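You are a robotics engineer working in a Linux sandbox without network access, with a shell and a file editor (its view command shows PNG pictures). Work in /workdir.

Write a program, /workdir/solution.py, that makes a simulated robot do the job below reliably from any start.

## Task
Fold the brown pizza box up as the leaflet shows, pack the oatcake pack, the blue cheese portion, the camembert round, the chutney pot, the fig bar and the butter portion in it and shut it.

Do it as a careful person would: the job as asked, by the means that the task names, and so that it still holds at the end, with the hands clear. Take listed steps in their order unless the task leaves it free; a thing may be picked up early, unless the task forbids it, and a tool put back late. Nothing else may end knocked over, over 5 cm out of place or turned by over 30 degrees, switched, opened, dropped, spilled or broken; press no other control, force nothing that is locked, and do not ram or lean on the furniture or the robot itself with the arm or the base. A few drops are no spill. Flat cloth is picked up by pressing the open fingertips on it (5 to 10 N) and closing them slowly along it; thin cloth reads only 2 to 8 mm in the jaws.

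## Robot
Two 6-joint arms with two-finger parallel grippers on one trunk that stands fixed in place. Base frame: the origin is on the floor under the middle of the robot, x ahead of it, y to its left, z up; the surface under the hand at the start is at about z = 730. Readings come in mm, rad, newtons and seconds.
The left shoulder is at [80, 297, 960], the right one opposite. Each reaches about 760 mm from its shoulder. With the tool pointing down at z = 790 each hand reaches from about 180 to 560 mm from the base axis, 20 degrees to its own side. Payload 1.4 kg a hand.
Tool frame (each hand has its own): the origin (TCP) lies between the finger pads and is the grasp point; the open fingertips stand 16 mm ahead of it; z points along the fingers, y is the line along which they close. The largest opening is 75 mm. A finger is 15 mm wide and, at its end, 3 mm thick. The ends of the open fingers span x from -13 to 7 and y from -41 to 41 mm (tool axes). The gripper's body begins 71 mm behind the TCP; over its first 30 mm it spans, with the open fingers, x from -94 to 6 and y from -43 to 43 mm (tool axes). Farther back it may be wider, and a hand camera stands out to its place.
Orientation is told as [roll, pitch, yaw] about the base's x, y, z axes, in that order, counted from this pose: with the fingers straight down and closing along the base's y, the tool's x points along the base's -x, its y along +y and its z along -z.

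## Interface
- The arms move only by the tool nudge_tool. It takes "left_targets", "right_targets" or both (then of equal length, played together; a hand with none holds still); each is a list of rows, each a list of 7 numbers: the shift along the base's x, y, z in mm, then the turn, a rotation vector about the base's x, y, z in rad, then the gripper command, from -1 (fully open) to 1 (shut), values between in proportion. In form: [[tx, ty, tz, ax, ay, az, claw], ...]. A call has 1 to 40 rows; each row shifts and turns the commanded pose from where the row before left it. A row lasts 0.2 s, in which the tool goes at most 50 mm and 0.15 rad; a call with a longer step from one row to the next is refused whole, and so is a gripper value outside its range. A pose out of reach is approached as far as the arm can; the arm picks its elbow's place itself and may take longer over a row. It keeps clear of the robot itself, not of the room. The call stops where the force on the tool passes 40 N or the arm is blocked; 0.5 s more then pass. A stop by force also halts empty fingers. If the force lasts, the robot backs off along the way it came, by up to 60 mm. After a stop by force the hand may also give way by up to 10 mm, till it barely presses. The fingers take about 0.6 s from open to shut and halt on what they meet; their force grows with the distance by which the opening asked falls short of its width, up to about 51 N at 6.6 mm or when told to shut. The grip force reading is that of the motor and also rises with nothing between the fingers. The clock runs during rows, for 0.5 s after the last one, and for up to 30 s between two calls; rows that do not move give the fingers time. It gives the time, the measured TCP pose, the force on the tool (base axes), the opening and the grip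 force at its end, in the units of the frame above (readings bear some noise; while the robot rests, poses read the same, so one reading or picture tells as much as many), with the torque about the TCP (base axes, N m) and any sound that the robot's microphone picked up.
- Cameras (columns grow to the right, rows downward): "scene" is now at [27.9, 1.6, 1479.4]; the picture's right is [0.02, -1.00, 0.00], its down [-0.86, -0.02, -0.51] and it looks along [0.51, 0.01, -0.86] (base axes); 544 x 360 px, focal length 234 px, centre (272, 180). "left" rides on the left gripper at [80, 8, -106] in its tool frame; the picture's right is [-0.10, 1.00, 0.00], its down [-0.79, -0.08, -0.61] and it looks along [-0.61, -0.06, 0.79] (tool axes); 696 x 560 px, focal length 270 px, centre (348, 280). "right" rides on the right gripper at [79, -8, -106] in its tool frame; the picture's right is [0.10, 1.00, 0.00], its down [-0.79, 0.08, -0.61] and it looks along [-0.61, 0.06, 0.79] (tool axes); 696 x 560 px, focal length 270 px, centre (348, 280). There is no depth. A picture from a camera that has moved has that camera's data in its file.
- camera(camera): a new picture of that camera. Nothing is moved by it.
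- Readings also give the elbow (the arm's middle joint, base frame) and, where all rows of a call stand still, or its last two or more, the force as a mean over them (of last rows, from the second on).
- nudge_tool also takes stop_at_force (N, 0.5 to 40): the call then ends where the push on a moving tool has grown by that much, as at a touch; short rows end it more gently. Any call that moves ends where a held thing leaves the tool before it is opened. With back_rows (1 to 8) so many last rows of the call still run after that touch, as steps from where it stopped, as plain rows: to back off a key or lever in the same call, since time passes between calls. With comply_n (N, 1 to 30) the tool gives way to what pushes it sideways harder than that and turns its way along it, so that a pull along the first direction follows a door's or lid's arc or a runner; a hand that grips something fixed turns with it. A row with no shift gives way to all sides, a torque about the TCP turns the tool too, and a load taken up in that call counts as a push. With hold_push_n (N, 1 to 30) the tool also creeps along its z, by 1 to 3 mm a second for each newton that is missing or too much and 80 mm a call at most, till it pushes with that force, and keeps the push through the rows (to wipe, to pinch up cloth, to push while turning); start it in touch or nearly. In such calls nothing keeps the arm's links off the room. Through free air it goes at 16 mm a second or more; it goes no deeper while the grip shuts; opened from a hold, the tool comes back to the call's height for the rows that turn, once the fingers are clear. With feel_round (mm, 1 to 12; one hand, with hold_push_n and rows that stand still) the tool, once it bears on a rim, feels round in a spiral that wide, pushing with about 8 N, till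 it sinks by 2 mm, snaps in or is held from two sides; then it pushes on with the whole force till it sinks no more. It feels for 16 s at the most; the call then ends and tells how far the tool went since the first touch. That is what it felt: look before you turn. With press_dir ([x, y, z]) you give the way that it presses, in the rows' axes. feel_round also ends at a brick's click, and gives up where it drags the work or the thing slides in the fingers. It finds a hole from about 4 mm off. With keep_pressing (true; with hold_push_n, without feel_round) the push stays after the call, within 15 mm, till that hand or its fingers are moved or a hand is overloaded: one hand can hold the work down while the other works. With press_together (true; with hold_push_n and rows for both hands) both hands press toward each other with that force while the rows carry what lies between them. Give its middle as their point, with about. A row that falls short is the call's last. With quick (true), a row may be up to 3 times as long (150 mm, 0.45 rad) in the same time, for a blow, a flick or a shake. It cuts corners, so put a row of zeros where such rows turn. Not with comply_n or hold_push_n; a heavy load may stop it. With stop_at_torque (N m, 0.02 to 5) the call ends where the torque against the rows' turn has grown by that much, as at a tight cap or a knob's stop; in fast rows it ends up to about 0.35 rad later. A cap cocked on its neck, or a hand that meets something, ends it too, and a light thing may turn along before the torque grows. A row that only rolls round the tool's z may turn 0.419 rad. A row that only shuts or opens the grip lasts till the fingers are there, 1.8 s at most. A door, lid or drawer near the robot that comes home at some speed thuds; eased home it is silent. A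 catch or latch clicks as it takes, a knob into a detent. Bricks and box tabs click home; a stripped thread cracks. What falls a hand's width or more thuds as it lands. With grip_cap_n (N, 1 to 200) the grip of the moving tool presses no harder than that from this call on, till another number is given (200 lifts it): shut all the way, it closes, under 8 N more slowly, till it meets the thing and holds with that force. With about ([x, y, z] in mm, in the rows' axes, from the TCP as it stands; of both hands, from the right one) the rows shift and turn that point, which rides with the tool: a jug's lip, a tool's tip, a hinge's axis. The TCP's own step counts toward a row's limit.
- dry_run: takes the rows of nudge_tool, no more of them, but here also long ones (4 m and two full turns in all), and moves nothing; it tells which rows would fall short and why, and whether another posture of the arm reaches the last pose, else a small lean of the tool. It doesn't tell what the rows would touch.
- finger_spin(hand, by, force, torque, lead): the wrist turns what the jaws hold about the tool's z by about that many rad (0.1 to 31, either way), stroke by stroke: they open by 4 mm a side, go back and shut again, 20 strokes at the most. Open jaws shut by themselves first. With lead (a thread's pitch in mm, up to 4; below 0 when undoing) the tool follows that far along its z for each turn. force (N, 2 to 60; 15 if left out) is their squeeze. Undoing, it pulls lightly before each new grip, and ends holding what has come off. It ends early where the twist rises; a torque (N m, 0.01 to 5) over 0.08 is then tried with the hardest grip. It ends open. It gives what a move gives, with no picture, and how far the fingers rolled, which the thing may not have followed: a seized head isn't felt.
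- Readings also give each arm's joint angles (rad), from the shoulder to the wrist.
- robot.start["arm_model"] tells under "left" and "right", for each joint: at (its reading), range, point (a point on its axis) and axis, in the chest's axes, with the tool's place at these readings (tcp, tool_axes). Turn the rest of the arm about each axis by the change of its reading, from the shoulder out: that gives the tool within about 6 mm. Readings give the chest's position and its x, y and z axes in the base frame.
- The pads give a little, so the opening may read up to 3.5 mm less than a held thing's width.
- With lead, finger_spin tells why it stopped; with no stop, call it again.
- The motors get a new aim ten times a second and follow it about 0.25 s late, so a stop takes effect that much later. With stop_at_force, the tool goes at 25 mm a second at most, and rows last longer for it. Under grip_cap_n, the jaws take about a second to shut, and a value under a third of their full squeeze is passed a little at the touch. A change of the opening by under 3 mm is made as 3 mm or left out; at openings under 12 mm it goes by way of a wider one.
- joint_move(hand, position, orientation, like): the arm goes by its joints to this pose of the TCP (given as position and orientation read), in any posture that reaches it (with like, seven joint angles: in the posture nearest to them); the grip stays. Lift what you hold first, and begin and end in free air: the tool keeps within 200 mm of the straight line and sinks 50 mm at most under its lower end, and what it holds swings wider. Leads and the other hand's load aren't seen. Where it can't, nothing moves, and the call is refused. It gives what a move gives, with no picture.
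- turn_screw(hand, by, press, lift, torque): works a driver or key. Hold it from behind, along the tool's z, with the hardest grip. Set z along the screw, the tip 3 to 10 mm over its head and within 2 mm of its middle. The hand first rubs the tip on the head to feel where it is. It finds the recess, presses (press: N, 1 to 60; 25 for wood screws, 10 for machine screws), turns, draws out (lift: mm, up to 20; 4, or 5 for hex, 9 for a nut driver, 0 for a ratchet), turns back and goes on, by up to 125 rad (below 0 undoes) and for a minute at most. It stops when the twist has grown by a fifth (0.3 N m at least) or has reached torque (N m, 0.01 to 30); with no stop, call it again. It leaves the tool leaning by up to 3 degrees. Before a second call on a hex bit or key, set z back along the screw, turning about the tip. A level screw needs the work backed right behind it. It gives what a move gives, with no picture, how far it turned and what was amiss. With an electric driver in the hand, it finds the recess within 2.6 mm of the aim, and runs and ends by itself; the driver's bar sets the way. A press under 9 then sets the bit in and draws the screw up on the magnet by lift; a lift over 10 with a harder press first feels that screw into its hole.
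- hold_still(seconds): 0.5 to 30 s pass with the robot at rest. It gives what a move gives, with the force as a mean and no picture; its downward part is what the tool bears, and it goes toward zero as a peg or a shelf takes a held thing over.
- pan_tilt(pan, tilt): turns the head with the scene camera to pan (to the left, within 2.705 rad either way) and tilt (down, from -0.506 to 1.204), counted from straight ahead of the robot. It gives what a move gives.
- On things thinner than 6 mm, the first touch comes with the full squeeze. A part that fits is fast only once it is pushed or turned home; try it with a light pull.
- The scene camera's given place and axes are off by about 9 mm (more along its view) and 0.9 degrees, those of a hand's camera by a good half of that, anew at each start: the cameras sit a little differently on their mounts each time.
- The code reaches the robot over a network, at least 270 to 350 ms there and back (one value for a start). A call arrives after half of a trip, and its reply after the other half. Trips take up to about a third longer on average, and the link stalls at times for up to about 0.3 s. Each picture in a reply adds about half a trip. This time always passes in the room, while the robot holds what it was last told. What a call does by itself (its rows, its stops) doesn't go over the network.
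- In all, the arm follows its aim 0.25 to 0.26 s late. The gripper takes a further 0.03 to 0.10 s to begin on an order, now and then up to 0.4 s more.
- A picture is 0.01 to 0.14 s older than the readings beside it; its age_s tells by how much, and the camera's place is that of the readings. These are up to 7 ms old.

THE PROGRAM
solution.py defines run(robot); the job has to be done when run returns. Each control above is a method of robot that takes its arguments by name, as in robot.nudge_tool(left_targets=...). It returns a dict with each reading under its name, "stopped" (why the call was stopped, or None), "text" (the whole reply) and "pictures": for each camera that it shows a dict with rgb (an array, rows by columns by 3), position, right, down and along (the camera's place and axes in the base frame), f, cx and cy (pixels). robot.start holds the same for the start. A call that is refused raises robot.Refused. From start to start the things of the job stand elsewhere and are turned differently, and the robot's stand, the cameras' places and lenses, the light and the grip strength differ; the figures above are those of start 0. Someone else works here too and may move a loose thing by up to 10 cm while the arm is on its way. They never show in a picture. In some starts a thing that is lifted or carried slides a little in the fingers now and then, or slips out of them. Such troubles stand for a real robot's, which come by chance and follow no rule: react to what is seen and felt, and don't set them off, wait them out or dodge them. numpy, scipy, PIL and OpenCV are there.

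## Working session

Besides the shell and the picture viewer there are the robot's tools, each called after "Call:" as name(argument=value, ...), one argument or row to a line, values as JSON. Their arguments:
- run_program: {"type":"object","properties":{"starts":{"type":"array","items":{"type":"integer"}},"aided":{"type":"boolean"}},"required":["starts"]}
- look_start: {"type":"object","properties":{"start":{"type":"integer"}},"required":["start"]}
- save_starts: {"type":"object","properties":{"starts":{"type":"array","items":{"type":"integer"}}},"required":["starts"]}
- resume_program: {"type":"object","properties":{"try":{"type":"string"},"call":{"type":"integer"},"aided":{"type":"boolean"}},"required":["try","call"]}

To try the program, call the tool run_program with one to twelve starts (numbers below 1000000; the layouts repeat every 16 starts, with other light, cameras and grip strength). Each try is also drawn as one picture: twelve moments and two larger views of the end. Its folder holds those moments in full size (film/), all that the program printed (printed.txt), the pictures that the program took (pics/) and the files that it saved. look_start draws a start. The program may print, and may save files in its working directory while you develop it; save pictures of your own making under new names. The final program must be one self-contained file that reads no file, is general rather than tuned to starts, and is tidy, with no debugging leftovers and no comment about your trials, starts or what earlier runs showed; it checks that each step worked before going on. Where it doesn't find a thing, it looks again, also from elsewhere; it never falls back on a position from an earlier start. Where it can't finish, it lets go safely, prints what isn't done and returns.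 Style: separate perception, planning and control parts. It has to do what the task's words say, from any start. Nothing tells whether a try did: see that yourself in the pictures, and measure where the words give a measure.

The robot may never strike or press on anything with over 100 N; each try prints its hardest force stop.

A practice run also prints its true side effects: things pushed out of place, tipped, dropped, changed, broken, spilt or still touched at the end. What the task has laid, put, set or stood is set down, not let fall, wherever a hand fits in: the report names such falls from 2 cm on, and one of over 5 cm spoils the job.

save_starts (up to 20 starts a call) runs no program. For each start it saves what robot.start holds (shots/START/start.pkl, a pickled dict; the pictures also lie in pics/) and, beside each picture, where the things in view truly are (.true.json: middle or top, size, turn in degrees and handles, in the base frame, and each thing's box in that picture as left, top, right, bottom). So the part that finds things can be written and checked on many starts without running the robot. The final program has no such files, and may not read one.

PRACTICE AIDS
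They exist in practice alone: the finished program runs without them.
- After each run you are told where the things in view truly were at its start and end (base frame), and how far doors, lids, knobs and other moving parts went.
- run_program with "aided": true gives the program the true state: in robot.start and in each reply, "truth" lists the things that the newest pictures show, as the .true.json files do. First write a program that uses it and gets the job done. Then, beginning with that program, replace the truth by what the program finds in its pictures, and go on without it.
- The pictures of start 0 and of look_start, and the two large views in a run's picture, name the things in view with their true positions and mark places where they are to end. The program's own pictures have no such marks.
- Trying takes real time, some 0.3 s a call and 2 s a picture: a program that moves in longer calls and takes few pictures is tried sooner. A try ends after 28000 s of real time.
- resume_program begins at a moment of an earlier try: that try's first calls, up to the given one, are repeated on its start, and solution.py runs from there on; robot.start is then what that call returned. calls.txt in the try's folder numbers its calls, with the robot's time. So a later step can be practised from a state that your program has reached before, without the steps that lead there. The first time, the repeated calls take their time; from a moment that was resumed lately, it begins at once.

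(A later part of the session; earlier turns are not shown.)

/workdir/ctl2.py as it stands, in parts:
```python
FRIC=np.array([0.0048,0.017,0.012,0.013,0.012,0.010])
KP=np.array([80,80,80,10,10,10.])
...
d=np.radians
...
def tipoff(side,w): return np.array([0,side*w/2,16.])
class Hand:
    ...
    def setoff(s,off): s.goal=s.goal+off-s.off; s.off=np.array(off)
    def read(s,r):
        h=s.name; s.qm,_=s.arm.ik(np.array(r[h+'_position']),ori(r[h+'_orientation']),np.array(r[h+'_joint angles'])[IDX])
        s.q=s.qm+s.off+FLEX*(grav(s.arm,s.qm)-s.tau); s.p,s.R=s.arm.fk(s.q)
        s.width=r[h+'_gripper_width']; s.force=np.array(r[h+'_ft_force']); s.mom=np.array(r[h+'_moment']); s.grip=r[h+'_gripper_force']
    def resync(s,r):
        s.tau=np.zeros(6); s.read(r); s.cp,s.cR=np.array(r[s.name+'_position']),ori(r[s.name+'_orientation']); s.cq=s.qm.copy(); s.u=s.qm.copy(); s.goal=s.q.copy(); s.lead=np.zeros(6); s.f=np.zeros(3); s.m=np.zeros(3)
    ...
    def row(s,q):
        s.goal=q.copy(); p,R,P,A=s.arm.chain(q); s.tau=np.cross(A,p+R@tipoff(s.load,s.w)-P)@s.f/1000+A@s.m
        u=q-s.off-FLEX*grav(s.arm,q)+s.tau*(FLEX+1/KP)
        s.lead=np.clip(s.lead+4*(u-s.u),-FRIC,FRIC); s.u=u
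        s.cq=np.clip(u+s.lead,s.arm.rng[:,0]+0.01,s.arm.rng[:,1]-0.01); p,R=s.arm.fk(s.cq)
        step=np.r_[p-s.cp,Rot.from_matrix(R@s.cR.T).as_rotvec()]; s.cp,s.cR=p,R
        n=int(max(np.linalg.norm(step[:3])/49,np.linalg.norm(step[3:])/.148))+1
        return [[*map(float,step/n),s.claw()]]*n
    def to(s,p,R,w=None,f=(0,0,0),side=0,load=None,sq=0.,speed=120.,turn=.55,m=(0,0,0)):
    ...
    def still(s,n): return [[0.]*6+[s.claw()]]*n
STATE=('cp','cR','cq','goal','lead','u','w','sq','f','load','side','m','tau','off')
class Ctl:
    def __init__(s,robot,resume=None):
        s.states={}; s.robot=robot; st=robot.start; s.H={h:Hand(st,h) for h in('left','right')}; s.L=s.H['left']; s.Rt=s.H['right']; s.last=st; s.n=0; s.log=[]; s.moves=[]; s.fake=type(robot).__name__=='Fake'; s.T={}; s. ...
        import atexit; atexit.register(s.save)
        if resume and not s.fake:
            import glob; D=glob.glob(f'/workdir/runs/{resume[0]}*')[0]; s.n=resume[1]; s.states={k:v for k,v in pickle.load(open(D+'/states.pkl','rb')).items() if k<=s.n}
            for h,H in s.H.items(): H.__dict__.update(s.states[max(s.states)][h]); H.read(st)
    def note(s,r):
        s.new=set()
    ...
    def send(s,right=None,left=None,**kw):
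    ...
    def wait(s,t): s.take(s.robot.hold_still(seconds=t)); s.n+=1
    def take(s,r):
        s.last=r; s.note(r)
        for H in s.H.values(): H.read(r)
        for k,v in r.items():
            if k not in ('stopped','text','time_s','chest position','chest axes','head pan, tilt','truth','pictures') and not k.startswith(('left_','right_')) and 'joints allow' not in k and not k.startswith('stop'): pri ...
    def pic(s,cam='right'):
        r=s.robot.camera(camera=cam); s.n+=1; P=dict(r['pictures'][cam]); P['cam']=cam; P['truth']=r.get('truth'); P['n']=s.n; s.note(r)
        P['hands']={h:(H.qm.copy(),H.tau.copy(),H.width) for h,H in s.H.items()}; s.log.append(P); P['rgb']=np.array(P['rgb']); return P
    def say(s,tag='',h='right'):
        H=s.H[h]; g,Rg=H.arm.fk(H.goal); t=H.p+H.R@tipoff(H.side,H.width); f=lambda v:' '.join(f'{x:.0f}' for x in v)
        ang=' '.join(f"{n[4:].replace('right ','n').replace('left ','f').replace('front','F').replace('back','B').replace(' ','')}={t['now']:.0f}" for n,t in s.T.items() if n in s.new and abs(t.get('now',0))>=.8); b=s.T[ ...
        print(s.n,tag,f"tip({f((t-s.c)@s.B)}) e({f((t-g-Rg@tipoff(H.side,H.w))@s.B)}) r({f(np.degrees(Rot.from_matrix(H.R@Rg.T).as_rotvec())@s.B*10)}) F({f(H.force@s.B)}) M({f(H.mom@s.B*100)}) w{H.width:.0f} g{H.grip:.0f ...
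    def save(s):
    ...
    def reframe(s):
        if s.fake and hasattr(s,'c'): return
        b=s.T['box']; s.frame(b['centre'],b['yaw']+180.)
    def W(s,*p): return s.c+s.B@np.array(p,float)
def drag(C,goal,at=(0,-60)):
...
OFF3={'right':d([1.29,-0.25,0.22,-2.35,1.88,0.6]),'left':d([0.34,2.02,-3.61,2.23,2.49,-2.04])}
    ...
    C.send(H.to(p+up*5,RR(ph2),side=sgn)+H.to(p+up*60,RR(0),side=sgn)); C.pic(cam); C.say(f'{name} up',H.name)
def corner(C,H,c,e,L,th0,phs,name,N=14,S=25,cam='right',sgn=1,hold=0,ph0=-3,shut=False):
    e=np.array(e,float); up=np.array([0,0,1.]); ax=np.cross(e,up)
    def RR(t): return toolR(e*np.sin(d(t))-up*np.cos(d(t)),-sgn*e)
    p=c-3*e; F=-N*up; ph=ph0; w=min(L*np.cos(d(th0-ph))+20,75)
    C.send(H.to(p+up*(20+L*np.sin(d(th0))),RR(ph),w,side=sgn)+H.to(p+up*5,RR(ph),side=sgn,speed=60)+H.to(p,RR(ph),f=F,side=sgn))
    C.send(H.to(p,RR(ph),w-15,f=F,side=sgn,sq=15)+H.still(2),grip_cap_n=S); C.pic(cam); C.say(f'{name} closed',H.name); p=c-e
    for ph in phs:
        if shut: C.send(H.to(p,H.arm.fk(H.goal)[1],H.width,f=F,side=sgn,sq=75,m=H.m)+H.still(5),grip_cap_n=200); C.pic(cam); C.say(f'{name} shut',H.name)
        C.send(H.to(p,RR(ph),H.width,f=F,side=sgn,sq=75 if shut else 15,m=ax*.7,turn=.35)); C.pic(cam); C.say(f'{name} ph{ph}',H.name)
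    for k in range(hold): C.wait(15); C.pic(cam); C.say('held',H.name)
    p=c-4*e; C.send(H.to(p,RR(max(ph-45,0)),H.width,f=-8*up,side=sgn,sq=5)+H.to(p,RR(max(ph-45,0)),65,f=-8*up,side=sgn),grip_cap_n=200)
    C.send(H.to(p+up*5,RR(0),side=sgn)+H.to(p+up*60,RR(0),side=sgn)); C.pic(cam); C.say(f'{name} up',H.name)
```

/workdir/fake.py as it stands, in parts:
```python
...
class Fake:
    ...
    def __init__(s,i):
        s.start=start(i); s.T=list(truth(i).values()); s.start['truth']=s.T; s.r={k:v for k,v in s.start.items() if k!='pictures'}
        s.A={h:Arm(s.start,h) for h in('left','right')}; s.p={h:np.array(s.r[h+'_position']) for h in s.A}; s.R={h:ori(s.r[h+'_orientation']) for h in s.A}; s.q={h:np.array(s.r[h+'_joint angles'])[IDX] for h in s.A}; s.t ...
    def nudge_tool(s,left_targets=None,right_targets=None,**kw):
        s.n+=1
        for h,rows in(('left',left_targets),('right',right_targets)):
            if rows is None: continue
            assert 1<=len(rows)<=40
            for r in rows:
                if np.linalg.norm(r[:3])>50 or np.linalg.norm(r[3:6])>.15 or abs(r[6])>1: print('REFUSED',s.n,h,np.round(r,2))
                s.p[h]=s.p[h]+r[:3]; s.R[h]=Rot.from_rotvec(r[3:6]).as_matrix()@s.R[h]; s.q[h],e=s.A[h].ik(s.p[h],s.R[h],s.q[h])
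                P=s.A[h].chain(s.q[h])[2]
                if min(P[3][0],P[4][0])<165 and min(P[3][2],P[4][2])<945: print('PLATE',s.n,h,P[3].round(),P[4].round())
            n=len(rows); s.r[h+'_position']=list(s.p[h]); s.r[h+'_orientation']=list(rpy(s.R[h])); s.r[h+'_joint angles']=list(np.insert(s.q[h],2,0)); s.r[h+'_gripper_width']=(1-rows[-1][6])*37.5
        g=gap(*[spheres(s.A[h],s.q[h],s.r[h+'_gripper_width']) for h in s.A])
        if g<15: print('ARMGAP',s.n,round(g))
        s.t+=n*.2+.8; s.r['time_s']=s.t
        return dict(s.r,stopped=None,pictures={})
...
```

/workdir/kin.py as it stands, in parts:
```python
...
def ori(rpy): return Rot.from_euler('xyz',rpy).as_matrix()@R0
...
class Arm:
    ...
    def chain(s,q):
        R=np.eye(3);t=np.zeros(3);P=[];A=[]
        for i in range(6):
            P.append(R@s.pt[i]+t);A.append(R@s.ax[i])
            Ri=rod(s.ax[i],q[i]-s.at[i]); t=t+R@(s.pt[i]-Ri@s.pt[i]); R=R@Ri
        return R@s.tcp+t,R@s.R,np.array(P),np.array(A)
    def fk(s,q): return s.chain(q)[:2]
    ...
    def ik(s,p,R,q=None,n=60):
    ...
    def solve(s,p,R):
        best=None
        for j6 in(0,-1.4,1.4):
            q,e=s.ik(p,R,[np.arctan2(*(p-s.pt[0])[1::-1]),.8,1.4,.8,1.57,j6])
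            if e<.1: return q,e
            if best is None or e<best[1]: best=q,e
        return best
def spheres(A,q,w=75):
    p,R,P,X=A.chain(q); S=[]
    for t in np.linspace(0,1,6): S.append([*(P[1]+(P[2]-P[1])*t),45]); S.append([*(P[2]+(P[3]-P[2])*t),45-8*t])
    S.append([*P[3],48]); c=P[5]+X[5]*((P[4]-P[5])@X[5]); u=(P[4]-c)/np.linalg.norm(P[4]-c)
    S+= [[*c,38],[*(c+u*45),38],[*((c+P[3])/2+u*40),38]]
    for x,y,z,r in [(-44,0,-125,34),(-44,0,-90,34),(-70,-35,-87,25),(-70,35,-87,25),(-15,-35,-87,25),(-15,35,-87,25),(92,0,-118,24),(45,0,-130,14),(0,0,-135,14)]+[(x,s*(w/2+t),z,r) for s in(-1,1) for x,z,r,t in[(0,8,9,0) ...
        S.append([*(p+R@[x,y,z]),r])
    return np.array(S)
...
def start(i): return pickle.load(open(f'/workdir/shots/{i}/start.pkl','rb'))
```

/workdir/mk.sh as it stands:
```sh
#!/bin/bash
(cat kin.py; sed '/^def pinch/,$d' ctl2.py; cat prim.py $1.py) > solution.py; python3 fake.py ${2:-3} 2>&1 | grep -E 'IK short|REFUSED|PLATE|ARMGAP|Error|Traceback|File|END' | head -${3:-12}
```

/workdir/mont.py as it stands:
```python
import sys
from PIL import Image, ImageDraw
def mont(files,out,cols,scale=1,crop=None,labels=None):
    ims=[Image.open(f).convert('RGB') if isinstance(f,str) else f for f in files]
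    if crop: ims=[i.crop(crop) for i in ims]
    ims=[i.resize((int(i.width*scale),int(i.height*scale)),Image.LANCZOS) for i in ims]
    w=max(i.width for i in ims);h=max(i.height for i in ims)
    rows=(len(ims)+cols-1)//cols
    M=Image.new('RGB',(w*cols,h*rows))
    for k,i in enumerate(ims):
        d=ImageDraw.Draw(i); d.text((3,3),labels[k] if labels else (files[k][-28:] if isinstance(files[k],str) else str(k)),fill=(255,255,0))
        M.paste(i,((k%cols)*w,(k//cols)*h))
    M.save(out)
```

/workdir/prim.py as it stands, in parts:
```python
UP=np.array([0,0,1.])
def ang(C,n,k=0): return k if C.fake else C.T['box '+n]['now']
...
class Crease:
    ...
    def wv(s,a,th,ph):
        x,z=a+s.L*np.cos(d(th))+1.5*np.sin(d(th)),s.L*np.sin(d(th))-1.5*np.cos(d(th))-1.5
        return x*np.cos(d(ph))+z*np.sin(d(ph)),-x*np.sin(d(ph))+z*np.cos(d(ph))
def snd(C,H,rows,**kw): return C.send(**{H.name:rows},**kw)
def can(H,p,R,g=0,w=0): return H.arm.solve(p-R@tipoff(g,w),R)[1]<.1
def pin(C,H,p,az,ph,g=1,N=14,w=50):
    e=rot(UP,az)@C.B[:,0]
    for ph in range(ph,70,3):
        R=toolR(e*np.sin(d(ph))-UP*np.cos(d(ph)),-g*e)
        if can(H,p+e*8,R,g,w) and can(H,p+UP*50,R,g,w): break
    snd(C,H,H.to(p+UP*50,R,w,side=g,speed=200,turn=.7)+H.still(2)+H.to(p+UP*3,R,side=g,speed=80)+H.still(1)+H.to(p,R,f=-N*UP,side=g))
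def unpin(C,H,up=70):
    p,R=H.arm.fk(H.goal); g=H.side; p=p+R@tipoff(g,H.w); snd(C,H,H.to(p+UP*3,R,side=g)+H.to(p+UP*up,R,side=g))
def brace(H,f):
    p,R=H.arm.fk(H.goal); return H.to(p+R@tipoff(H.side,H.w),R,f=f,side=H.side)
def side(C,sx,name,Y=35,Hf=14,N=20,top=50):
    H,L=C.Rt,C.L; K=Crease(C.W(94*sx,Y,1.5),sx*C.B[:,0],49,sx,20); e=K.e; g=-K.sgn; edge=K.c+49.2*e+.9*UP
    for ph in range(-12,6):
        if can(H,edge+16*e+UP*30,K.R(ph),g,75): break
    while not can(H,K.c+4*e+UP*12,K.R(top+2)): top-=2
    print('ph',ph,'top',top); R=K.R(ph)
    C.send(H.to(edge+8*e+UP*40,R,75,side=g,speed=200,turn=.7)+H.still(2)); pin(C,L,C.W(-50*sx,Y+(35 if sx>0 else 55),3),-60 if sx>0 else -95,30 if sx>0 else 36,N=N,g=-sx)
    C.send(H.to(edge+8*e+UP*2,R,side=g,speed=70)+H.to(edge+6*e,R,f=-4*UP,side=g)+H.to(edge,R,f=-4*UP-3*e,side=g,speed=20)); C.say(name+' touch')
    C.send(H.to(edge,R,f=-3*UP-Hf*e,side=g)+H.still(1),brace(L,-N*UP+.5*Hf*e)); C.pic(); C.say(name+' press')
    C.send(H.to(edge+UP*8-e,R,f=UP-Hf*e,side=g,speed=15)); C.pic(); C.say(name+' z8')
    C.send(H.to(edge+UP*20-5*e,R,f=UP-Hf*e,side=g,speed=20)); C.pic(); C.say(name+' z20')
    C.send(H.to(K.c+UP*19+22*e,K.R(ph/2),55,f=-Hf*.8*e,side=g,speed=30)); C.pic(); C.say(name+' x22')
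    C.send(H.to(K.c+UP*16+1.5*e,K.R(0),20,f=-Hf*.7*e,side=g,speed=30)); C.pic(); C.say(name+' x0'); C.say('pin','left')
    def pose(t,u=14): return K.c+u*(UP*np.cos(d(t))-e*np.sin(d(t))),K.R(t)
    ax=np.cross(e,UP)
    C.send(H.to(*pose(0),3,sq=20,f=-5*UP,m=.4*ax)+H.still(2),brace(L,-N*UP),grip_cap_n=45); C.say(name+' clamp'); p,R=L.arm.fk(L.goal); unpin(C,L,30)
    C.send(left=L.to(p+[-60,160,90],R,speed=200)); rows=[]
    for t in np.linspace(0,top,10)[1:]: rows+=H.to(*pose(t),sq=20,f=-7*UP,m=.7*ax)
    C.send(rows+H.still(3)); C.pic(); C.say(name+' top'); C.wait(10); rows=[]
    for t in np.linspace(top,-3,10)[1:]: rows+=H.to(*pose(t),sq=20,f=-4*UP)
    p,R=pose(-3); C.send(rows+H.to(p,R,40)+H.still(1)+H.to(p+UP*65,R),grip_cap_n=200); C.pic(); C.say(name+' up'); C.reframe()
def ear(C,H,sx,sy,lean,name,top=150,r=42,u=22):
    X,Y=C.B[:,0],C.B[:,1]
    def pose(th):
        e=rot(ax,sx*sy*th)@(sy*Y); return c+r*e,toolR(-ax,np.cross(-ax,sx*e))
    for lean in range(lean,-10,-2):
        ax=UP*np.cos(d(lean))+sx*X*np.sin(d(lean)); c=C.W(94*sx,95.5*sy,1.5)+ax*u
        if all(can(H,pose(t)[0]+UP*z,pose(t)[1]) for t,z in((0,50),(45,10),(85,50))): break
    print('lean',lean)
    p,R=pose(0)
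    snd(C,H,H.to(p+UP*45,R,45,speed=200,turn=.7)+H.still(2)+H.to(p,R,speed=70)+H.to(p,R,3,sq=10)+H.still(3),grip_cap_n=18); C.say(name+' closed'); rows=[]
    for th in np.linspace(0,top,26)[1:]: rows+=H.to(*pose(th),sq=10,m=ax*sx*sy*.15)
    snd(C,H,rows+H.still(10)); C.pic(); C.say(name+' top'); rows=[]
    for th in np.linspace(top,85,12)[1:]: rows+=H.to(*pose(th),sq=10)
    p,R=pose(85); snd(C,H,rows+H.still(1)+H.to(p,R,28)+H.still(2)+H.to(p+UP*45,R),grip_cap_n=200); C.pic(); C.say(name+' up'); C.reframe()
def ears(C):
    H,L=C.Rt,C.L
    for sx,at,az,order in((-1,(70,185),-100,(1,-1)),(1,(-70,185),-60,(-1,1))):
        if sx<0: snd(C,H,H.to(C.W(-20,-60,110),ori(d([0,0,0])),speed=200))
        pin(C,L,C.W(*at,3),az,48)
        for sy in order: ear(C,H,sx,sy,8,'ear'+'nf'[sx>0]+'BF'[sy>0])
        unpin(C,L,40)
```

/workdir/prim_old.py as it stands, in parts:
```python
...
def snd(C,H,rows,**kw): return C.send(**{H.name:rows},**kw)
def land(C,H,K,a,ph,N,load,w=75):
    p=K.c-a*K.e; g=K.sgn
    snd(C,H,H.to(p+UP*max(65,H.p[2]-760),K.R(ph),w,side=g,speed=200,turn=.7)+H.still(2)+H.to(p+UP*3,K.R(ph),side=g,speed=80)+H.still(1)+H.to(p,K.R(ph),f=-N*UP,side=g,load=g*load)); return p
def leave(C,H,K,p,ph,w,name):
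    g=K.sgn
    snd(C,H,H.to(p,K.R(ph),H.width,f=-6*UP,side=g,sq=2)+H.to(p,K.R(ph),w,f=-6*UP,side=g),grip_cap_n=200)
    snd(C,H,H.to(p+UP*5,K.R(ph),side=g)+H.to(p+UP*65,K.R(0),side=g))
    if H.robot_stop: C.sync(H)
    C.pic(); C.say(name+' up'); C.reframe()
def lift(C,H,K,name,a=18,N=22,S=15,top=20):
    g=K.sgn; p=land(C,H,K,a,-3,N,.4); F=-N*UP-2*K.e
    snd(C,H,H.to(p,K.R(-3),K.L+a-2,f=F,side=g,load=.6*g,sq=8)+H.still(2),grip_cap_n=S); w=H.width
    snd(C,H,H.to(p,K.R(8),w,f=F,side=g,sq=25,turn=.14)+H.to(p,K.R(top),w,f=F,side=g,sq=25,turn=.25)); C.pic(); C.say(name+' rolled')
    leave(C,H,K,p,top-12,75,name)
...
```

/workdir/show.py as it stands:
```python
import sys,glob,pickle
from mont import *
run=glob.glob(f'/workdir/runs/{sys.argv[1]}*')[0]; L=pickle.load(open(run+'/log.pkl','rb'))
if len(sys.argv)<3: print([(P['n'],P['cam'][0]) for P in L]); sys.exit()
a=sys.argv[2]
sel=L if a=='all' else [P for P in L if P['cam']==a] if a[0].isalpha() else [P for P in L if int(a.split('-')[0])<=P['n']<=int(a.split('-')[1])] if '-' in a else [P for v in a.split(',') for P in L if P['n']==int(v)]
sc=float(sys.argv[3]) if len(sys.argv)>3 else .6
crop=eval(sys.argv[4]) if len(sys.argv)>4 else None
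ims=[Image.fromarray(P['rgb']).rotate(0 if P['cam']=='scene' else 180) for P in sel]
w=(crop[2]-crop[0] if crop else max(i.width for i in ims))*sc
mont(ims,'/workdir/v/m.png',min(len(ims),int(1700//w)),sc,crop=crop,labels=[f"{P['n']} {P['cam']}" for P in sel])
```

View /workdir/v/m.png

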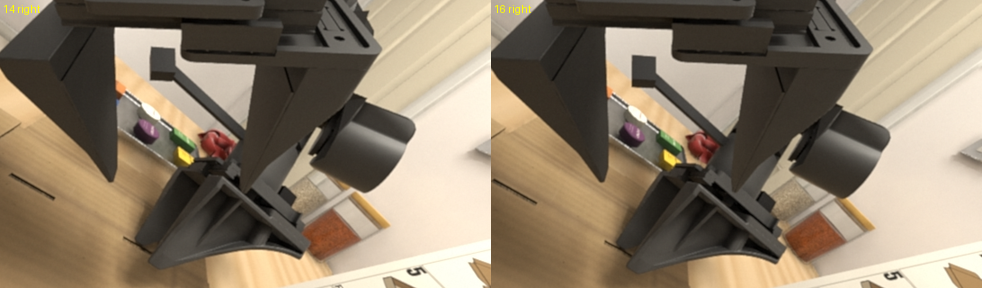

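```bash
cd /workdir
python3 - <<'E'
s=open('ctl2.py').read()
s=s.replace("    def resync(s,r):","""    def felt(s):
        p,R,P,A=s.arm.chain(s.q); J=np.cross(A,p+R@tipoff(s.side,s.width)-P)/1000; w=1/(FRIC*KP)
        return np.linalg.lstsq(J*w[:,None],KP*(s.cq-s.qm-s.lead*.5)*w,rcond=None)[0]
    def tip(s): return s.p+s.R@tipoff(s.side,s.width)
    def resync(s,r):""")
s=s.replace("F({f(H.force@s.B)}) M({f(H.mom@s.B*100)})","f({f(H.felt()@s.B*10)})").replace("r({f(np.degrees(Rot.from_matrix(H.R@Rg.T).as_rotvec())@s.B*10)})","r({f(np.degrees(Rot.from_matrix(H.R@Rg.T).as_rotvec())@s.B)})")
s=s.replace("print('EXTRA',s.n,k,str(v)[:150]); assert 'out of reach' not in k","print('EXTRA',s.n,k,str(v)[:150]); bad(k)").replace("class Ctl:","def bad(k):\n    assert 'out of reach' not in k\nclass Ctl:")
s=s.replace("        for k,v in r.items():\n            if k not in ('stopped','text','time_s','chest position','chest axes','head pan, tilt','truth','pictures') and not k.startswith(('left_','right_')) and 'joints allow' not in k and not k.startswith('stop'): print","        for k,v in r.items():\n            if k not in ('stopped','text','time_s','chest position','chest axes','head pan, tilt','truth','pictures') and not k.startswith(('left_','right_')) and 'joints allow' not in k and not k.startswith('stop'):\n                print")
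open('ctl2.py','w').write(s)
o=open('prim_old.py').read(); s=open('prim.py').read()
a=s.index('def side('); b=s.index('def ear(C')
s=s[:a]+o[o.index('def land'):o.index('def corner')]+'''def push(C,sx,name,Y=35,N=18,top=50):
    H,L=C.Rt,C.L; K=Crease(C.W(94*sx,Y,1.5),sx*C.B[:,0],49,sx,20); e=K.e; g=-K.sgn; edge=K.c+48*e+4*UP
    for ph in range(-12,6):
        if can(H,edge+16*e+UP*30,K.R(ph),g,75): break
    while not can(H,K.c+4*e+UP*12,K.R(top+2)): top-=2
    print('ph',ph,'top',top); R=K.R(ph)
    C.send(H.to(edge+11*e+UP*40,R,75,side=g,speed=200,turn=.7)+H.still(2)); pin(C,L,C.W(-50*sx,Y+(35 if sx>0 else 55),3),-60 if sx>0 else -95,30 if sx>0 else 36,N=N,g=-sx)
    C.send(H.to(edge+11*e,R,side=g,speed=60)+H.to(edge,R,side=g,speed=30)+H.to(edge,R,f=-4*e,side=g)+H.still(1),brace(L,-N*UP+3*e)); C.pic(); C.say(name+' touch')
    for k in range(14):
        x=(H.tip()-K.c)@e; z=min(4+5*(k+1),18)
        if x<5: break
        f=min(max(-H.felt()@e,3)+(.7 if k<3 else 1.6),13); x=max(x-(1 if k<3 else 4),1)
        C.send(H.to(K.c+x*e+z*UP,K.R(ph*x/48),np.interp(x,[0,40],[25,75]),f=-f*e,side=g,speed=40)+H.still(1)); C.pic(); C.say(name+f' f{f:.0f}')
    def pose(t,u=14): return K.c+u*(UP*np.cos(d(t))-e*np.sin(d(t))),K.R(t)
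    ax=np.cross(e,UP)
    C.send(H.to(H.tip(),K.R(0),3,sq=20,side=g,f=H.f)+H.still(2),grip_cap_n=45); C.send(H.to(*pose(0),sq=20,f=-5*UP,m=.3*ax)+H.still(2),brace(L,-N*UP)); C.say(name+' clamp'); p,R=L.arm.fk(L.goal); unpin(C,L,30)
    C.send(left=L.to(p+[-30,160,90],R,speed=200)); rows=[]
    for t in np.linspace(0,top,10)[1:]: rows+=H.to(*pose(t),sq=20,f=-7*UP,m=.5*ax)
    C.send(rows+H.still(3)); C.pic(); C.say(name+' top'); C.wait(10); rows=[]
    for t in np.linspace(top,-3,10)[1:]: rows+=H.to(*pose(t),sq=20,f=-4*UP)
    p,R=pose(-3); C.send(rows+H.to(p,R,40)+H.still(1)+H.to(p+UP*65,R),grip_cap_n=200); C.pic(); C.say(name+' up'); C.reframe()
def side(C,sx,n):
    for k in range(3):
        lift(C,C.Rt,Crease(C.W(94*sx,0,3),sx*C.B[:,0],49,sx),n[0]+' lift',top=24)
        if ang(C,n,10)>7: break
    push(C,sx,n[0])
'''+s[b:]
s=s.replace("F=-N*UP-2*K.e\n","F=-N*UP-4*K.e\n")
open('prim.py','w').write(s)
E
cat > e27.py <<'E'
def run(robot):
    C=Ctl(robot); H=C.Rt; H.setoff(OFF3['right']); C.L.setoff(OFF3['left']); C.reframe(); W=C.W
    drag(C,np.array([420,-185.]),at=(0,-70))
    side(C,-1,'right side')
    C.send(H.to(W(60,-20,110),ori(d([0,0,80])),speed=200))
    side(C,1,'left side')
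E
./mk.sh e27 3
```

```text
END 45 88.19999999999999
```

Call:
run_program(
  starts=[3],
  aided=true,
)

```text
start 3: the program crashed; ended at 77 s after 48 calls; force stops 1, the hardest at 40 N; side effects: none; picture: runs/035_start3/film.png
truly, at the start (base frame, mm): brown pizza box middle [419.0, -136.0, 731.0], turned -179.0 degrees; oatcake pack middle [337.0, 185.0, 743.0], turned -85.0 degrees; brown pizza box inside top [419.0, -138.0, 733.0], turned -179.0 degrees; blue cheese portion middle [343.0, 109.0, 742.0], turned -85.0 degrees; camembert round middle [422.0, 192.0, 743.0], turned -85.0 degrees; chutney pot middle [428.0, 117.0, 743.0], turned -85.0 degrees; fig bar middle [506.0, 200.0, 742.0], turned -85.0 degrees; butter portion middle [513.0, 124.0, 742.0], turned -85.0 degrees; brown pizza box right front ear middle [297.0, -14.0, 731.0], turned to -0.0 degrees (shut 90.0, open 0.0); brown pizza box right side middle [300.0, -139.0, 731.0], turned to 0.0 degrees (shut 90.0, open 0.0); brown pizza box front wall middle [415.0, -12.0, 731.0], turned to -0.0 degrees (shut 90.0, open 0.0); brown pizza box wall top middle [415.0, 15.0, 731.0], turned to -0.0 degrees (shut 90.0, open 0.0); brown pizza box inner wall middle [414.0, 43.0, 731.0], turned to 0.0 degrees (shut 90.0, open 0.0); brown pizza box right back ear middle [303.0, -262.0, 731.0], turned to 0.0 degrees (shut 90.0, open 0.0); steel tray middle [425.0, 154.0, 736.0], turned -85.0 degrees; brown pizza box left front ear middle [534.0, -8.0, 731.0], turned to -0.0 degrees (shut 90.0, open 0.0)
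truly, at the end (base frame, mm): brown pizza box middle [487.0, -179.0, 732.0], turned -177.0 degrees; oatcake pack middle [337.0, 185.0, 743.0], turned -85.0 degrees; brown pizza box inside top [487.0, -180.0, 733.0], turned -177.0 degrees; blue cheese portion middle [343.0, 109.0, 742.0], turned -85.0 degrees; camembert round middle [422.0, 192.0, 743.0], turned -85.0 degrees; chutney pot middle [428.0, 117.0, 743.0], turned -85.0 degrees; fig bar middle [506.0, 200.0, 742.0], turned -85.0 degrees; butter portion middle [513.0, 124.0, 742.0], turned -85.0 degrees; brown pizza box right side middle [369.0, -185.0, 737.0], turned to 13.0 degrees (shut 90.0, open 0.0); brown pizza box front wall middle [480.0, -55.0, 732.0], turned to 0.3 degrees (shut 90.0, open 0.0); brown pizza box wall top middle [479.0, -27.0, 732.0], turned to 0.0 degrees (shut 90.0, open 0.0); brown pizza box inner wall middle [478.0, 0.0, 732.0], turned to -0.0 degrees (shut 90.0, open 0.0); brown pizza box right front ear middle [363.0, -60.0, 737.0], turned to -0.0 degrees (shut 90.0, open 0.0); brown pizza box left front ear middle [599.0, -48.0, 732.0], turned to 0.7 degrees (shut 90.0, open 0.0); brown pizza box left side middle [605.0, -173.0, 732.0], turned to 1.1 degrees (shut 90.0, open 0.0); brown pizza box right back ear middle [375.0, -308.0, 737.0], turned to 0.2 degrees (shut 90.0, open 0.0)
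truly, parts that move: brown pizza box right front ear turns from 90 (shut) to 0 (open) degrees: -0 at the start, -0 to -0 on the way, -0 at the end; brown pizza box right side turns from 90 (shut) to 0 (open) degrees: 0 at the start, 0 to 31.9 on the way, 13 at the end; brown pizza box front wall turns from 90 (shut) to 0 (open) degrees: -0 at the start, -0 to 1 on the way, 0.3 at the end; brown pizza box wall top turns from 90 (shut) to 0 (open) degrees: -0 at the start, -0 to -0 on the way, 0 at the end; brown pizza box inner wall turns from 90 (shut) to 0 (open) degrees: 0 at the start, 0 to 0 on the way, -0 at the end; brown pizza box right back ear turns from 90 (shut) to 0 (open) degrees: 0 at the start, 0 to 0.2 on the way, 0.2 at the end; brown pizza box left front ear turns from 90 (shut) to 0 (open) degrees: -0 at the start, -0 to 1 on the way, 0.7 at the end; brown pizza box back wall turns from 90 (shut) to 0 (open) degrees: -0 at the start, -0 to 0.1 on the way, 0 at the end
]
STOP stopped in row 2 (right hand): the arm was blocked (hand on something outside); the commanded pose is now the measured one
41 r f11 tip(-134 27 19) e(-0 -0 -0) r(0 0 0) f(0 0 0) w75 g1 | nside=19 Fwall=1 fFear=1 fside=2 [422 -188 3 t2]
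43 r f5 tip(-112 35 22) e(18 0 2) r(-0 -4 -0) f(24 1 19) w70 g2 | nside=20 fFear=1 fside=2 [446 -183 1 t2]
45 r f5 tip(-89 36 20) e(19 1 1) r(0 -4 -0) f(13 -3 38) w43 g1 | nside=20 fside=2 [470 -181 2 t2]
47 r clamp tip(-111 27 6) e(-17 -8 -9) r(-1 4 -1) f(-9 2 -13) w0 g1 | nside=13 fside=1 [487 -179 3 t0]
EXTRA 48 left hand out of reach, approached as far as the arm can row 1 (row 1: the arm is stretched; short by 22.0 mm and 0.052 rad)
Traceback (most recent call last):
  File "solution.py", line 245, in run
    side(C,-1,'right side')
    ~~~~^^^^^^^^^^^^^^^^^^^
  File "solution.py", line 220, in side
    push(C,sx,n[0])
    ~~~~^^^^^^^^^^^
  File "solution.py", line 210, in push
    C.send(H.to(H.tip(),K.R(0),3,sq=20,side=g,f=H.f)+H.still(2),grip_cap_n=45); C.send(H.to(*pose(0),sq=20,f=-5*UP,m=.3*ax)+H.still(2),brace(L,-N*UP)); C.say(name+' clamp'); p,R=L.arm.fk(L.goal); unpin(C,L,30)
                                                                                                                                                                                                    ~~~~~^^^^^^^^
  File "solution.py", line 178, in unpin
    p,R=H.arm.fk(H.goal); g=H.side; p=p+R@tipoff(g,H.w); snd(C,H,H.to(p+UP*3,R,side=g)+H.to(p+UP*up,R,side=g))
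                                                         ~~~^^^^^^^^^^^^^^^^^^^^^^^^^^^^^^^^^^^^^^^^^^^^^^^^^^
  File "solution.py", line 169, in snd
    def snd(C,H,rows,**kw): return C.send(**{H.name:rows},**kw)
                                   ~~~~~~^^^^^^^^^^^^^^^^^^^^^^
  File "solution.py", line 117, in send
    r=s.robot.nudge_tool(**{h+'_targets':v[k:k+40] for h,v in rows.items()},**kw); s.n+=1; s.take(r)
                                                                                           ~~~~~~^^^
  File "solution.py", line 135, in take
    print('EXTRA',s.n,k,str(v)[:150]); bad(k)
                                       ~~~^^^
  File "solution.py", line 102, in bad
    assert 'out of reach' not in k
           ^^^^^^^^^^^^^^^^^^^^^^^
AssertionError
```

```bash
cd /workdir && head -20 runs/035_start3/printed.txt | cut -c1-170 ; python3 show.py 035 16,24,30,37 0.6 "(0,0,696,480)"
```

```text
6 dragged tip(6 -95 62) e(3 1 -1) r(0 -0 -0) f(-2 2 17) w75 g0 |  [418 -185 0 t0]
STOP stopped in row 2 (right hand): the force on the tool passed its limit at 40 N (the readings are from after the stop); the commanded pose is now the measured one
10 r lift rolled tip(-87 -3 2) e(-11 -3 -1) r(-1 -0 0) f(30 8 -191) w48 g0 |  [417 -184 0 t0]
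14 r lift up tip(-79 -1 65) e(-3 -1 -3) r(-0 0 0) f(-2 2 21) w75 g0 |  [416 -184 1 t0]
18 r lift rolled tip(-86 -2 2) e(-10 -2 -1) r(-1 1 0) f(40 1 -209) w53 g11 | nside=32 [416 -184 1 t0]
21 r lift up tip(-75 2 69) e(1 2 1) r(0 0 0) f(1 -1 10) w75 g0 | nside=13 [417 -184 0 t0]
ph -12 top 48
25 r touch tip(-141 36 7) e(1 1 2) r(-0 -0 -0) f(45 -4 17) w75 g1 | nside=14 [417 -184 0 t0]
27 r f5 tip(-140 34 10) e(-0 -1 -1) r(-0 -1 -0) f(40 -18 84) w75 g2 | nside=17 [417 -185 1 t0]
29 r f5 tip(-139 34 14) e(0 -1 -2) r(-0 -0 -0) f(34 -12 80) w75 g2 | nside=22 [418 -185 1 t0]
31 r f4 tip(-138 34 18) e(1 -1 -2) r(-0 -1 -0) f(26 -12 84) w75 g2 | nside=26 Fwall=1 fFear=1 [418 -185 1 t1]
33 r f5 tip(-138 32 17) e(-4 -3 -2) r(-0 0 0) f(40 -6 42) w75 g1 | nside=26 Fwall=1 fFear=1 [418 -186 1 t1]
35 r f6 tip(-137 31 18) e(-4 -4 -2) r(-1 0 0) f(60 -1 15) w75 g2 | nside=27 Fwall=1 fFear=1 [419 -186 2 t1]
37 r f8 tip(-138 31 17) e(-4 -4 -2) r(-1 0 -0) f(78 -3 34) w75 g2 | nside=27 Fwall=1 fFear=1 [419 -186 2 t1]
39 r f9 tip(-138 30 17) e(-4 -5 -2) r(-1 1 -0) f(97 -1 33) w75 g1 | nside=27 Fwall=1 fFear=1 [420 -187 2 t0]
STOP stopped in row 2 (right hand): the arm was blocked (hand on something outside); the commanded pose is now the measured one
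41 r f11 tip(-134 27 19) e(-0 -0 -0) r(0 0 0) f(0 0 0) w75 g1 | nside=19 Fwall=1 fFear=1 fside=2 [422 -188 3 t2]
43 r f5 tip(-112 35 22) e(18 0 2) r(-0 -4 -0) f(24 1 19) w70 g2 | nside=20 fFear=1 fside=2 [446 -183 1 t2]
45 r f5 tip(-89 36 20) e(19 1 1) r(0 -4 -0) f(13 -3 38) w43 g1 | nside=20 fside=2 [470 -181 2 t2]
47 r clamp tip(-111 27 6) e(-17 -8 -9) r(-1 4 -1) f(-9 2 -13) w0 g1 | nside=13 fside=1 [487 -179 3 t0]
```

View /workdir/v/m.png

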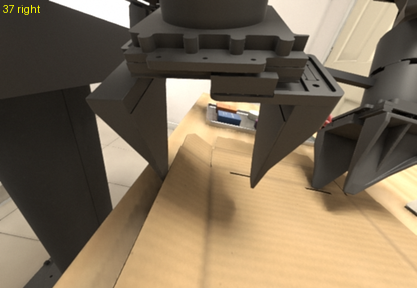

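```bash
cd /workdir && cat > g2.py <<'E'
exec(open('kin.py').read()); exec(open('ctl2.py').read().split('def pinch')[0]); exec(open('prim.py').read())
import glob
st=start(3); A=Arm(st,'right'); X=np.eye(3)[0]
def show(tag,cq,q):
    (p,R),(p2,R2)=A.fk(cq),A.fk(q); print(tag,'dq',((cq-q)*1000).round(),'dp',(p-p2).round(),round(np.linalg.norm(p-p2)),'rot',round(Rot.from_matrix(R@R2.T).magnitude(),3))
for tag,p,sx,ph,w,f,m,lean,g,err in(('031',[502,-198,733],1,40,44,[-2.5,0,-15.3],0,0,1,[6,0,4]),('033',[283,-197,733],-1,50,21,[0,0,-11],.4,0,-1,[-10,-3,22]),('035',[283,-150,748],-1,-11,75,[11,0,0],0,20,1,[-4,-5,-2])):
    H=Hand(st,'right'); K=Crease(0,sx*X,49,sx,lean); R=K.R(ph); q,_=A.solve(np.array(p)-R@tipoff(g,w),R); H.w=w; H.load=g; H.f=np.array(f,float); H.m=m*np.cross(K.e,UP); H.u=q; H.row(q)
    q2,_=A.ik(np.array(p)+err-R@tipoff(g,w),R,q); show(tag,q+H.tau/KP,q2)
M=[]
for f in glob.glob('runs/0[23]*/moves.pkl'):
    for m in pickle.load(open(f,'rb')):
        for h in('right','left'):
            cq,q=m[h][:2]; (p,R),(p2,R2)=A.fk(cq),A.fk(q); M.append((np.linalg.norm(p-p2),Rot.from_matrix(R@R2.T).magnitude(),f[5:8]+h,cq,q))
for k in(0,1):
    for m in sorted(M,key=lambda m:-m[k])[:5]: show(*m[2:])
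E
python3 g2.py
```

```text
031 dq [  9.  90.  86. 207. -98.  57.] dp [-100.  -21.  -79.] 129 rot 0.388
033 dq [  -3.  126.  -79. -184.   -1.  -39.] dp [ 30.  11. -63.] 71 rot 0.153
035 dq [ -11.  -17.  -82. -232.  109.  -41.] dp [90. 23. 50.] 106 rot 0.357
022right dq [ -40.   24.  247.  274. -176.  -89.] dp [-126.  -47.  -98.] 167 rot 0.575
022right dq [  14.  127.   77.  336. -147.   67.] dp [-124.  -47.  -93.] 162 rot 0.545
022right dq [  17. -139.  280.  385.  -59.  123.] dp [-113.  -49.  -86.] 150 rot 0.496
035left dq [ 31. 146. 106. 125. 101. -28.] dp [ -78.  -51. -111.] 145 rot 0.38
035left dq [ 31. 147. 105. 118. 100. -28.] dp [ -77.  -50. -111.] 144 rot 0.372
022right dq [ -40.   24.  247.  274. -176.  -89.] dp [-126.  -47.  -98.] 167 rot 0.575
022right dq [  14.  127.   77.  336. -147.   67.] dp [-124.  -47.  -93.] 162 rot 0.545
022right dq [  17. -139.  280.  385.  -59.  123.] dp [-113.  -49.  -86.] 150 rot 0.496
021right dq [   7.   84.   53.  254. -186.   78.] dp [-93. -42. -54.] 115 rot 0.416
026right dq [  18.  101.   72.  231. -114.   65.] dp [-106.  -34.  -64.] 128 rot 0.414
```

```bash
cd /workdir
python3 - <<'E'
s=open('prim.py').read()
a=s.index('def push('); b=s.index('def ear(C')
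s=s[:a]+'''def corner(C,H,K,th0,name,top=52,hold=10):
    g=K.sgn; e=K.e; ax=np.cross(e,UP); a=6 if th0<20 else 4; N=19; w=K.wv(a,th0,-3)[0]
    while not can(H,K.c+4*e,K.R(top+2),g,45): top-=2
    land(C,H,K,a,-3,N,.6 if th0<15 else 1,min(w+20,75)); p=K.c-2*e
    snd(C,H,H.to(p,K.R(-3),w,f=-N*UP-2*e,side=g,sq=10 if th0<22 else 75)+H.still(2 if th0<22 else 8),grip_cap_n=12 if th0<22 else 17); C.pic(); C.say(name+' closed')
    if H.width>14:
        snd(C,H,H.to(p,K.R(top*.5),H.width,f=-17*UP-e,side=g,sq=25,m=.3*ax,turn=.3)+H.to(p,K.R(top),H.width,f=-13*UP,side=g,sq=25,m=.45*ax,turn=.25),grip_cap_n=13); C.pic(); C.say(name+f' roll {top}')
        leave(C,H,K,K.c-4*e,top-30,68,name); return False
    pose=lambda t:(K.c-1.5*UP+6*(UP*np.cos(d(t))-e*np.sin(d(t))),K.R(t)); rows=H.to(*pose(0),3,sq=75,f=-6*UP,m=.5*ax)
    for t in np.linspace(0,top,10)[1:]: rows+=H.to(*pose(t),sq=75,f=-7*UP,m=.75*ax)
    snd(C,H,rows+H.still(3),grip_cap_n=45); C.pic(); C.say(name+f' top {top}'); C.wait(hold); rows=[]
    for t in np.linspace(top,-3,10)[1:]: rows+=H.to(*pose(t),sq=75,f=-4*UP)
    p,R=pose(-3); snd(C,H,rows+H.to(p,R,36)+H.still(1)+H.to(p+UP*65,R),grip_cap_n=200); C.pic(); C.say(name+' up'); C.reframe(); return True
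def side(C,sx,n):
    K=lambda: Crease(C.W(94*sx,0,3),sx*C.B[:,0],49,sx); th=0
    for k in range(6):
        if th<7: lift(C,C.Rt,K(),n[0]+' lift',top=24)
        elif corner(C,C.Rt,K(),th,n[0]+' corner') or C.fake: break
        th=ang(C,n,10)
'''+s[b:]
s=s.replace("F=-N*UP-4*K.e\n","F=-N*UP-3*K.e\n").replace("a=18,N=22,S=15","a=18,N=20,S=14")
s=s.replace("(1,(-70,185),-60,(-1,1))","(1,(-60,185),-80,(-1,1))").replace("az,48)","az,46)")
open('prim.py','w').write(s)
E
echo "    ears(C)" >> e27.py; ./mk.sh e27 3
```

```text
END 60 153.19999999999993
```

```bash
cd /workdir && python3 - <<'E'
s=open('fake.py').read()
s=s.replace("""                P=s.A[h].chain(s.q[h])[2]
                if min(P[3][0],P[4][0])<165 and min(P[3][2],P[4][2])<945: print('PLATE',s.n,h,P[3].round(),P[4].round())
""","""                S=spheres(s.A[h],s.q[h])[12:]; g=(np.hypot(np.maximum(S[:,0]-135,0),np.maximum(abs(S[:,2]-845)-45,0))-S[:,3]).min()
                if g<15 and s.said!=s.n: print('PLATE',s.n,h,round(g)); s.said=s.n
""").replace("s.t=0; s.n=0","s.t=0; s.n=0; s.said=0")
open('fake.py','w').write(s)
E
./mk.sh e27 3
```

```text
END 60 153.19999999999993
```

Call:
run_program(
  starts=[3],
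  aided=true,
)

```text
start 3: the program crashed; ended at 279 s after 116 calls; force stops 0; side effects: graze inner is still touched; picture: runs/036_start3/film.png
truly, at the start (base frame, mm): brown pizza box middle [419.0, -136.0, 731.0], turned -179.0 degrees; oatcake pack middle [337.0, 185.0, 743.0], turned -85.0 degrees; brown pizza box inside top [419.0, -138.0, 733.0], turned -179.0 degrees; blue cheese portion middle [343.0, 109.0, 742.0], turned -85.0 degrees; camembert round middle [422.0, 192.0, 743.0], turned -85.0 degrees; chutney pot middle [428.0, 117.0, 743.0], turned -85.0 degrees; fig bar middle [506.0, 200.0, 742.0], turned -85.0 degrees; butter portion middle [513.0, 124.0, 742.0], turned -85.0 degrees; brown pizza box right front ear middle [297.0, -14.0, 731.0], turned to -0.0 degrees (shut 90.0, open 0.0); brown pizza box right side middle [300.0, -139.0, 731.0], turned to 0.0 degrees (shut 90.0, open 0.0); brown pizza box front wall middle [415.0, -12.0, 731.0], turned to -0.0 degrees (shut 90.0, open 0.0); brown pizza box wall top middle [415.0, 15.0, 731.0], turned to -0.0 degrees (shut 90.0, open 0.0); brown pizza box inner wall middle [414.0, 43.0, 731.0], turned to 0.0 degrees (shut 90.0, open 0.0); brown pizza box right back ear middle [303.0, -262.0, 731.0], turned to 0.0 degrees (shut 90.0, open 0.0); steel tray middle [425.0, 154.0, 736.0], turned -85.0 degrees; brown pizza box left front ear middle [534.0, -8.0, 731.0], turned to -0.0 degrees (shut 90.0, open 0.0)
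truly, at the end (base frame, mm): brown pizza box middle [405.0, -181.0, 732.0], turned -174.0 degrees; oatcake pack middle [337.0, 185.0, 743.0], turned -85.0 degrees; brown pizza box inside top [405.0, -183.0, 733.0], turned -174.0 degrees; blue cheese portion middle [343.0, 109.0, 742.0], turned -85.0 degrees; camembert round middle [422.0, 192.0, 743.0], turned -85.0 degrees; chutney pot middle [428.0, 117.0, 743.0], turned -85.0 degrees; fig bar middle [506.0, 200.0, 742.0], turned -85.0 degrees; butter portion middle [513.0, 124.0, 742.0], turned -85.0 degrees; brown pizza box inner wall middle [386.0, -3.0, 732.0], turned to 0.0 degrees (shut 90.0, open 0.0); brown pizza box right front ear middle [276.0, -69.0, 741.0], turned to -1.5 degrees (shut 90.0, open 0.0); brown pizza box wall top middle [389.0, -30.0, 732.0], turned to -0.1 degrees (shut 90.0, open 0.0); brown pizza box front wall middle [392.0, -58.0, 732.0], turned to -0.0 degrees (shut 90.0, open 0.0); brown pizza box right back ear middle [302.0, -316.0, 741.0], turned to -1.5 degrees (shut 90.0, open 0.0); brown pizza box back wall middle [418.0, -304.0, 732.0], turned to -0.0 degrees (shut 90.0, open 0.0); brown pizza box right side middle [289.0, -193.0, 742.0], turned to 25.4 degrees (shut 90.0, open 0.0); brown pizza box left back ear middle [516.0, -293.0, 755.0], turned to -1.2 degrees (shut 90.0, open 0.0)
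truly, parts that move: brown pizza box right front ear turns from 90 (shut) to 0 (open) degrees: -0 at the start, -1.6 to -0 on the way, -1.5 at the end; brown pizza box right side turns from 90 (shut) to 0 (open) degrees: 0 at the start, 0 to 61.2 on the way, 25.4 at the end; brown pizza box front wall turns from 90 (shut) to 0 (open) degrees: -0 at the start, -0 to 1.2 on the way, -0 at the end; brown pizza box wall top turns from 90 (shut) to 0 (open) degrees: -0 at the start, -0.1 to -0 on the way, -0.1 at the end; brown pizza box inner wall turns from 90 (shut) to 0 (open) degrees: 0 at the start, 0 to 0.1 on the way, 0 at the end; brown pizza box right back ear turns from 90 (shut) to 0 (open) degrees: 0 at the start, -1.6 to 0.1 on the way, -1.5 at the end; brown pizza box left front ear turns from 90 (shut) to 0 (open) degrees: -0 at the start, -7.6 to 0.1 on the way, -1.1 at the end; brown pizza box back wall turns from 90 (shut) to 0 (open) degrees: -0 at the start, -0 to 2.6 on the way, -0 at the end
99 l corner top 52 tip(83 -2 4) e(-6 -2 -2) r(0 2 0) f(-13 4 -5) w5 g53 | nside=30 fside=133 [388 -185 7 t0]
102 l corner up tip(98 -3 71) e(4 -3 -1) r(-1 -1 0) f(-4 3 13) w36 g0 | nside=30 fFear=-1 fBear=-1 fside=79 [405 -181 6 t0]
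lean 8
105 earnF closed tip(-99 135 21) e(-2 -2 -2) r(-0 -0 0) f(-1 -1 3) w0 g0 | nFear=-2 nside=30 fFear=-1 fside=79 [404 -181 6 t0]
107 earnF top tip(-76 58 24) e(0 -1 -2) r(0 0 -1) f(0 0 15) w0 g0 | nFear=-2 nside=30 fFear=-1 fside=79 [404 -181 6 t0]
109 earnF up tip(-50 101 76) e(6 2 2) r(1 -1 0) f(-8 -3 17) w28 g0 | nFear=-2 nside=30 fFear=-1 fside=79 [404 -181 6 t0]
lean 8
110 earnB closed tip(-100 -136 20) e(-3 2 -4) r(0 0 -0) f(-4 -3 24) w0 g0 | nside=25 nBear=-2 fFear=-1 [404 -181 6 t0]
112 earnB top tip(-77 -60 25) e(-1 -1 -1) r(-0 0 1) f(-1 4 22) w0 g0 | nside=25 nBear=-2 fFear=-1 [404 -181 6 t0]
114 earnB up tip(-48 -99 76) e(8 0 2) r(0 -2 -0) f(-10 1 22) w28 g0 | nside=25 nBear=-2 fFear=-1 [404 -181 6 t0]
EXTRA 116 left hand out of reach, approached as far as the arm can row 14 (row 14: the arm would meet the robot's body; short by 13.0 mm and 0.035 rad)
Traceback (most recent call last):
  File "solution.py", line 241, in run
    ears(C)
    ~~~~^^^
  File "solution.py", line 232, in ears
    pin(C,L,C.W(*at,3),az,46)
    ~~~^^^^^^^^^^^^^^^^^^^^^^
  File "solution.py", line 176, in pin
    snd(C,H,H.to(p+UP*50,R,w,side=g,speed=200,turn=.7)+H.still(2)+H.to(p+UP*3,R,side=g,speed=80)+H.still(1)+H.to(p,R,f=-N*UP,side=g))
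    ~~~^^^^^^^^^^^^^^^^^^^^^^^^^^^^^^^^^^^^^^^^^^^^^^^^^^^^^^^^^^^^^^^^^^^^^^^^^^^^^^^^^^^^^^^^^^^^^^^^^^^^^^^^^^^^^^^^^^^^^^^^^^^^^^
  File "solution.py", line 169, in snd
    def snd(C,H,rows,**kw): return C.send(**{H.name:rows},**kw)
                                   ~~~~~~^^^^^^^^^^^^^^^^^^^^^^
  File "solution.py", line 117, in send
    r=s.robot.nudge_tool(**{h+'_targets':v[k:k+40] for h,v in rows.items()},**kw); s.n+=1; s.take(r)
                                                                                           ~~~~~~^^^
  File "solution.py", line 135, in take
    print('EXTRA',s.n,k,str(v)[:150]); bad(k)
                                       ~~~^^^
  File "solution.py", line 102, in bad
    assert 'out of reach' not in k
           ^^^^^^^^^^^^^^^^^^^^^^^
AssertionError
```

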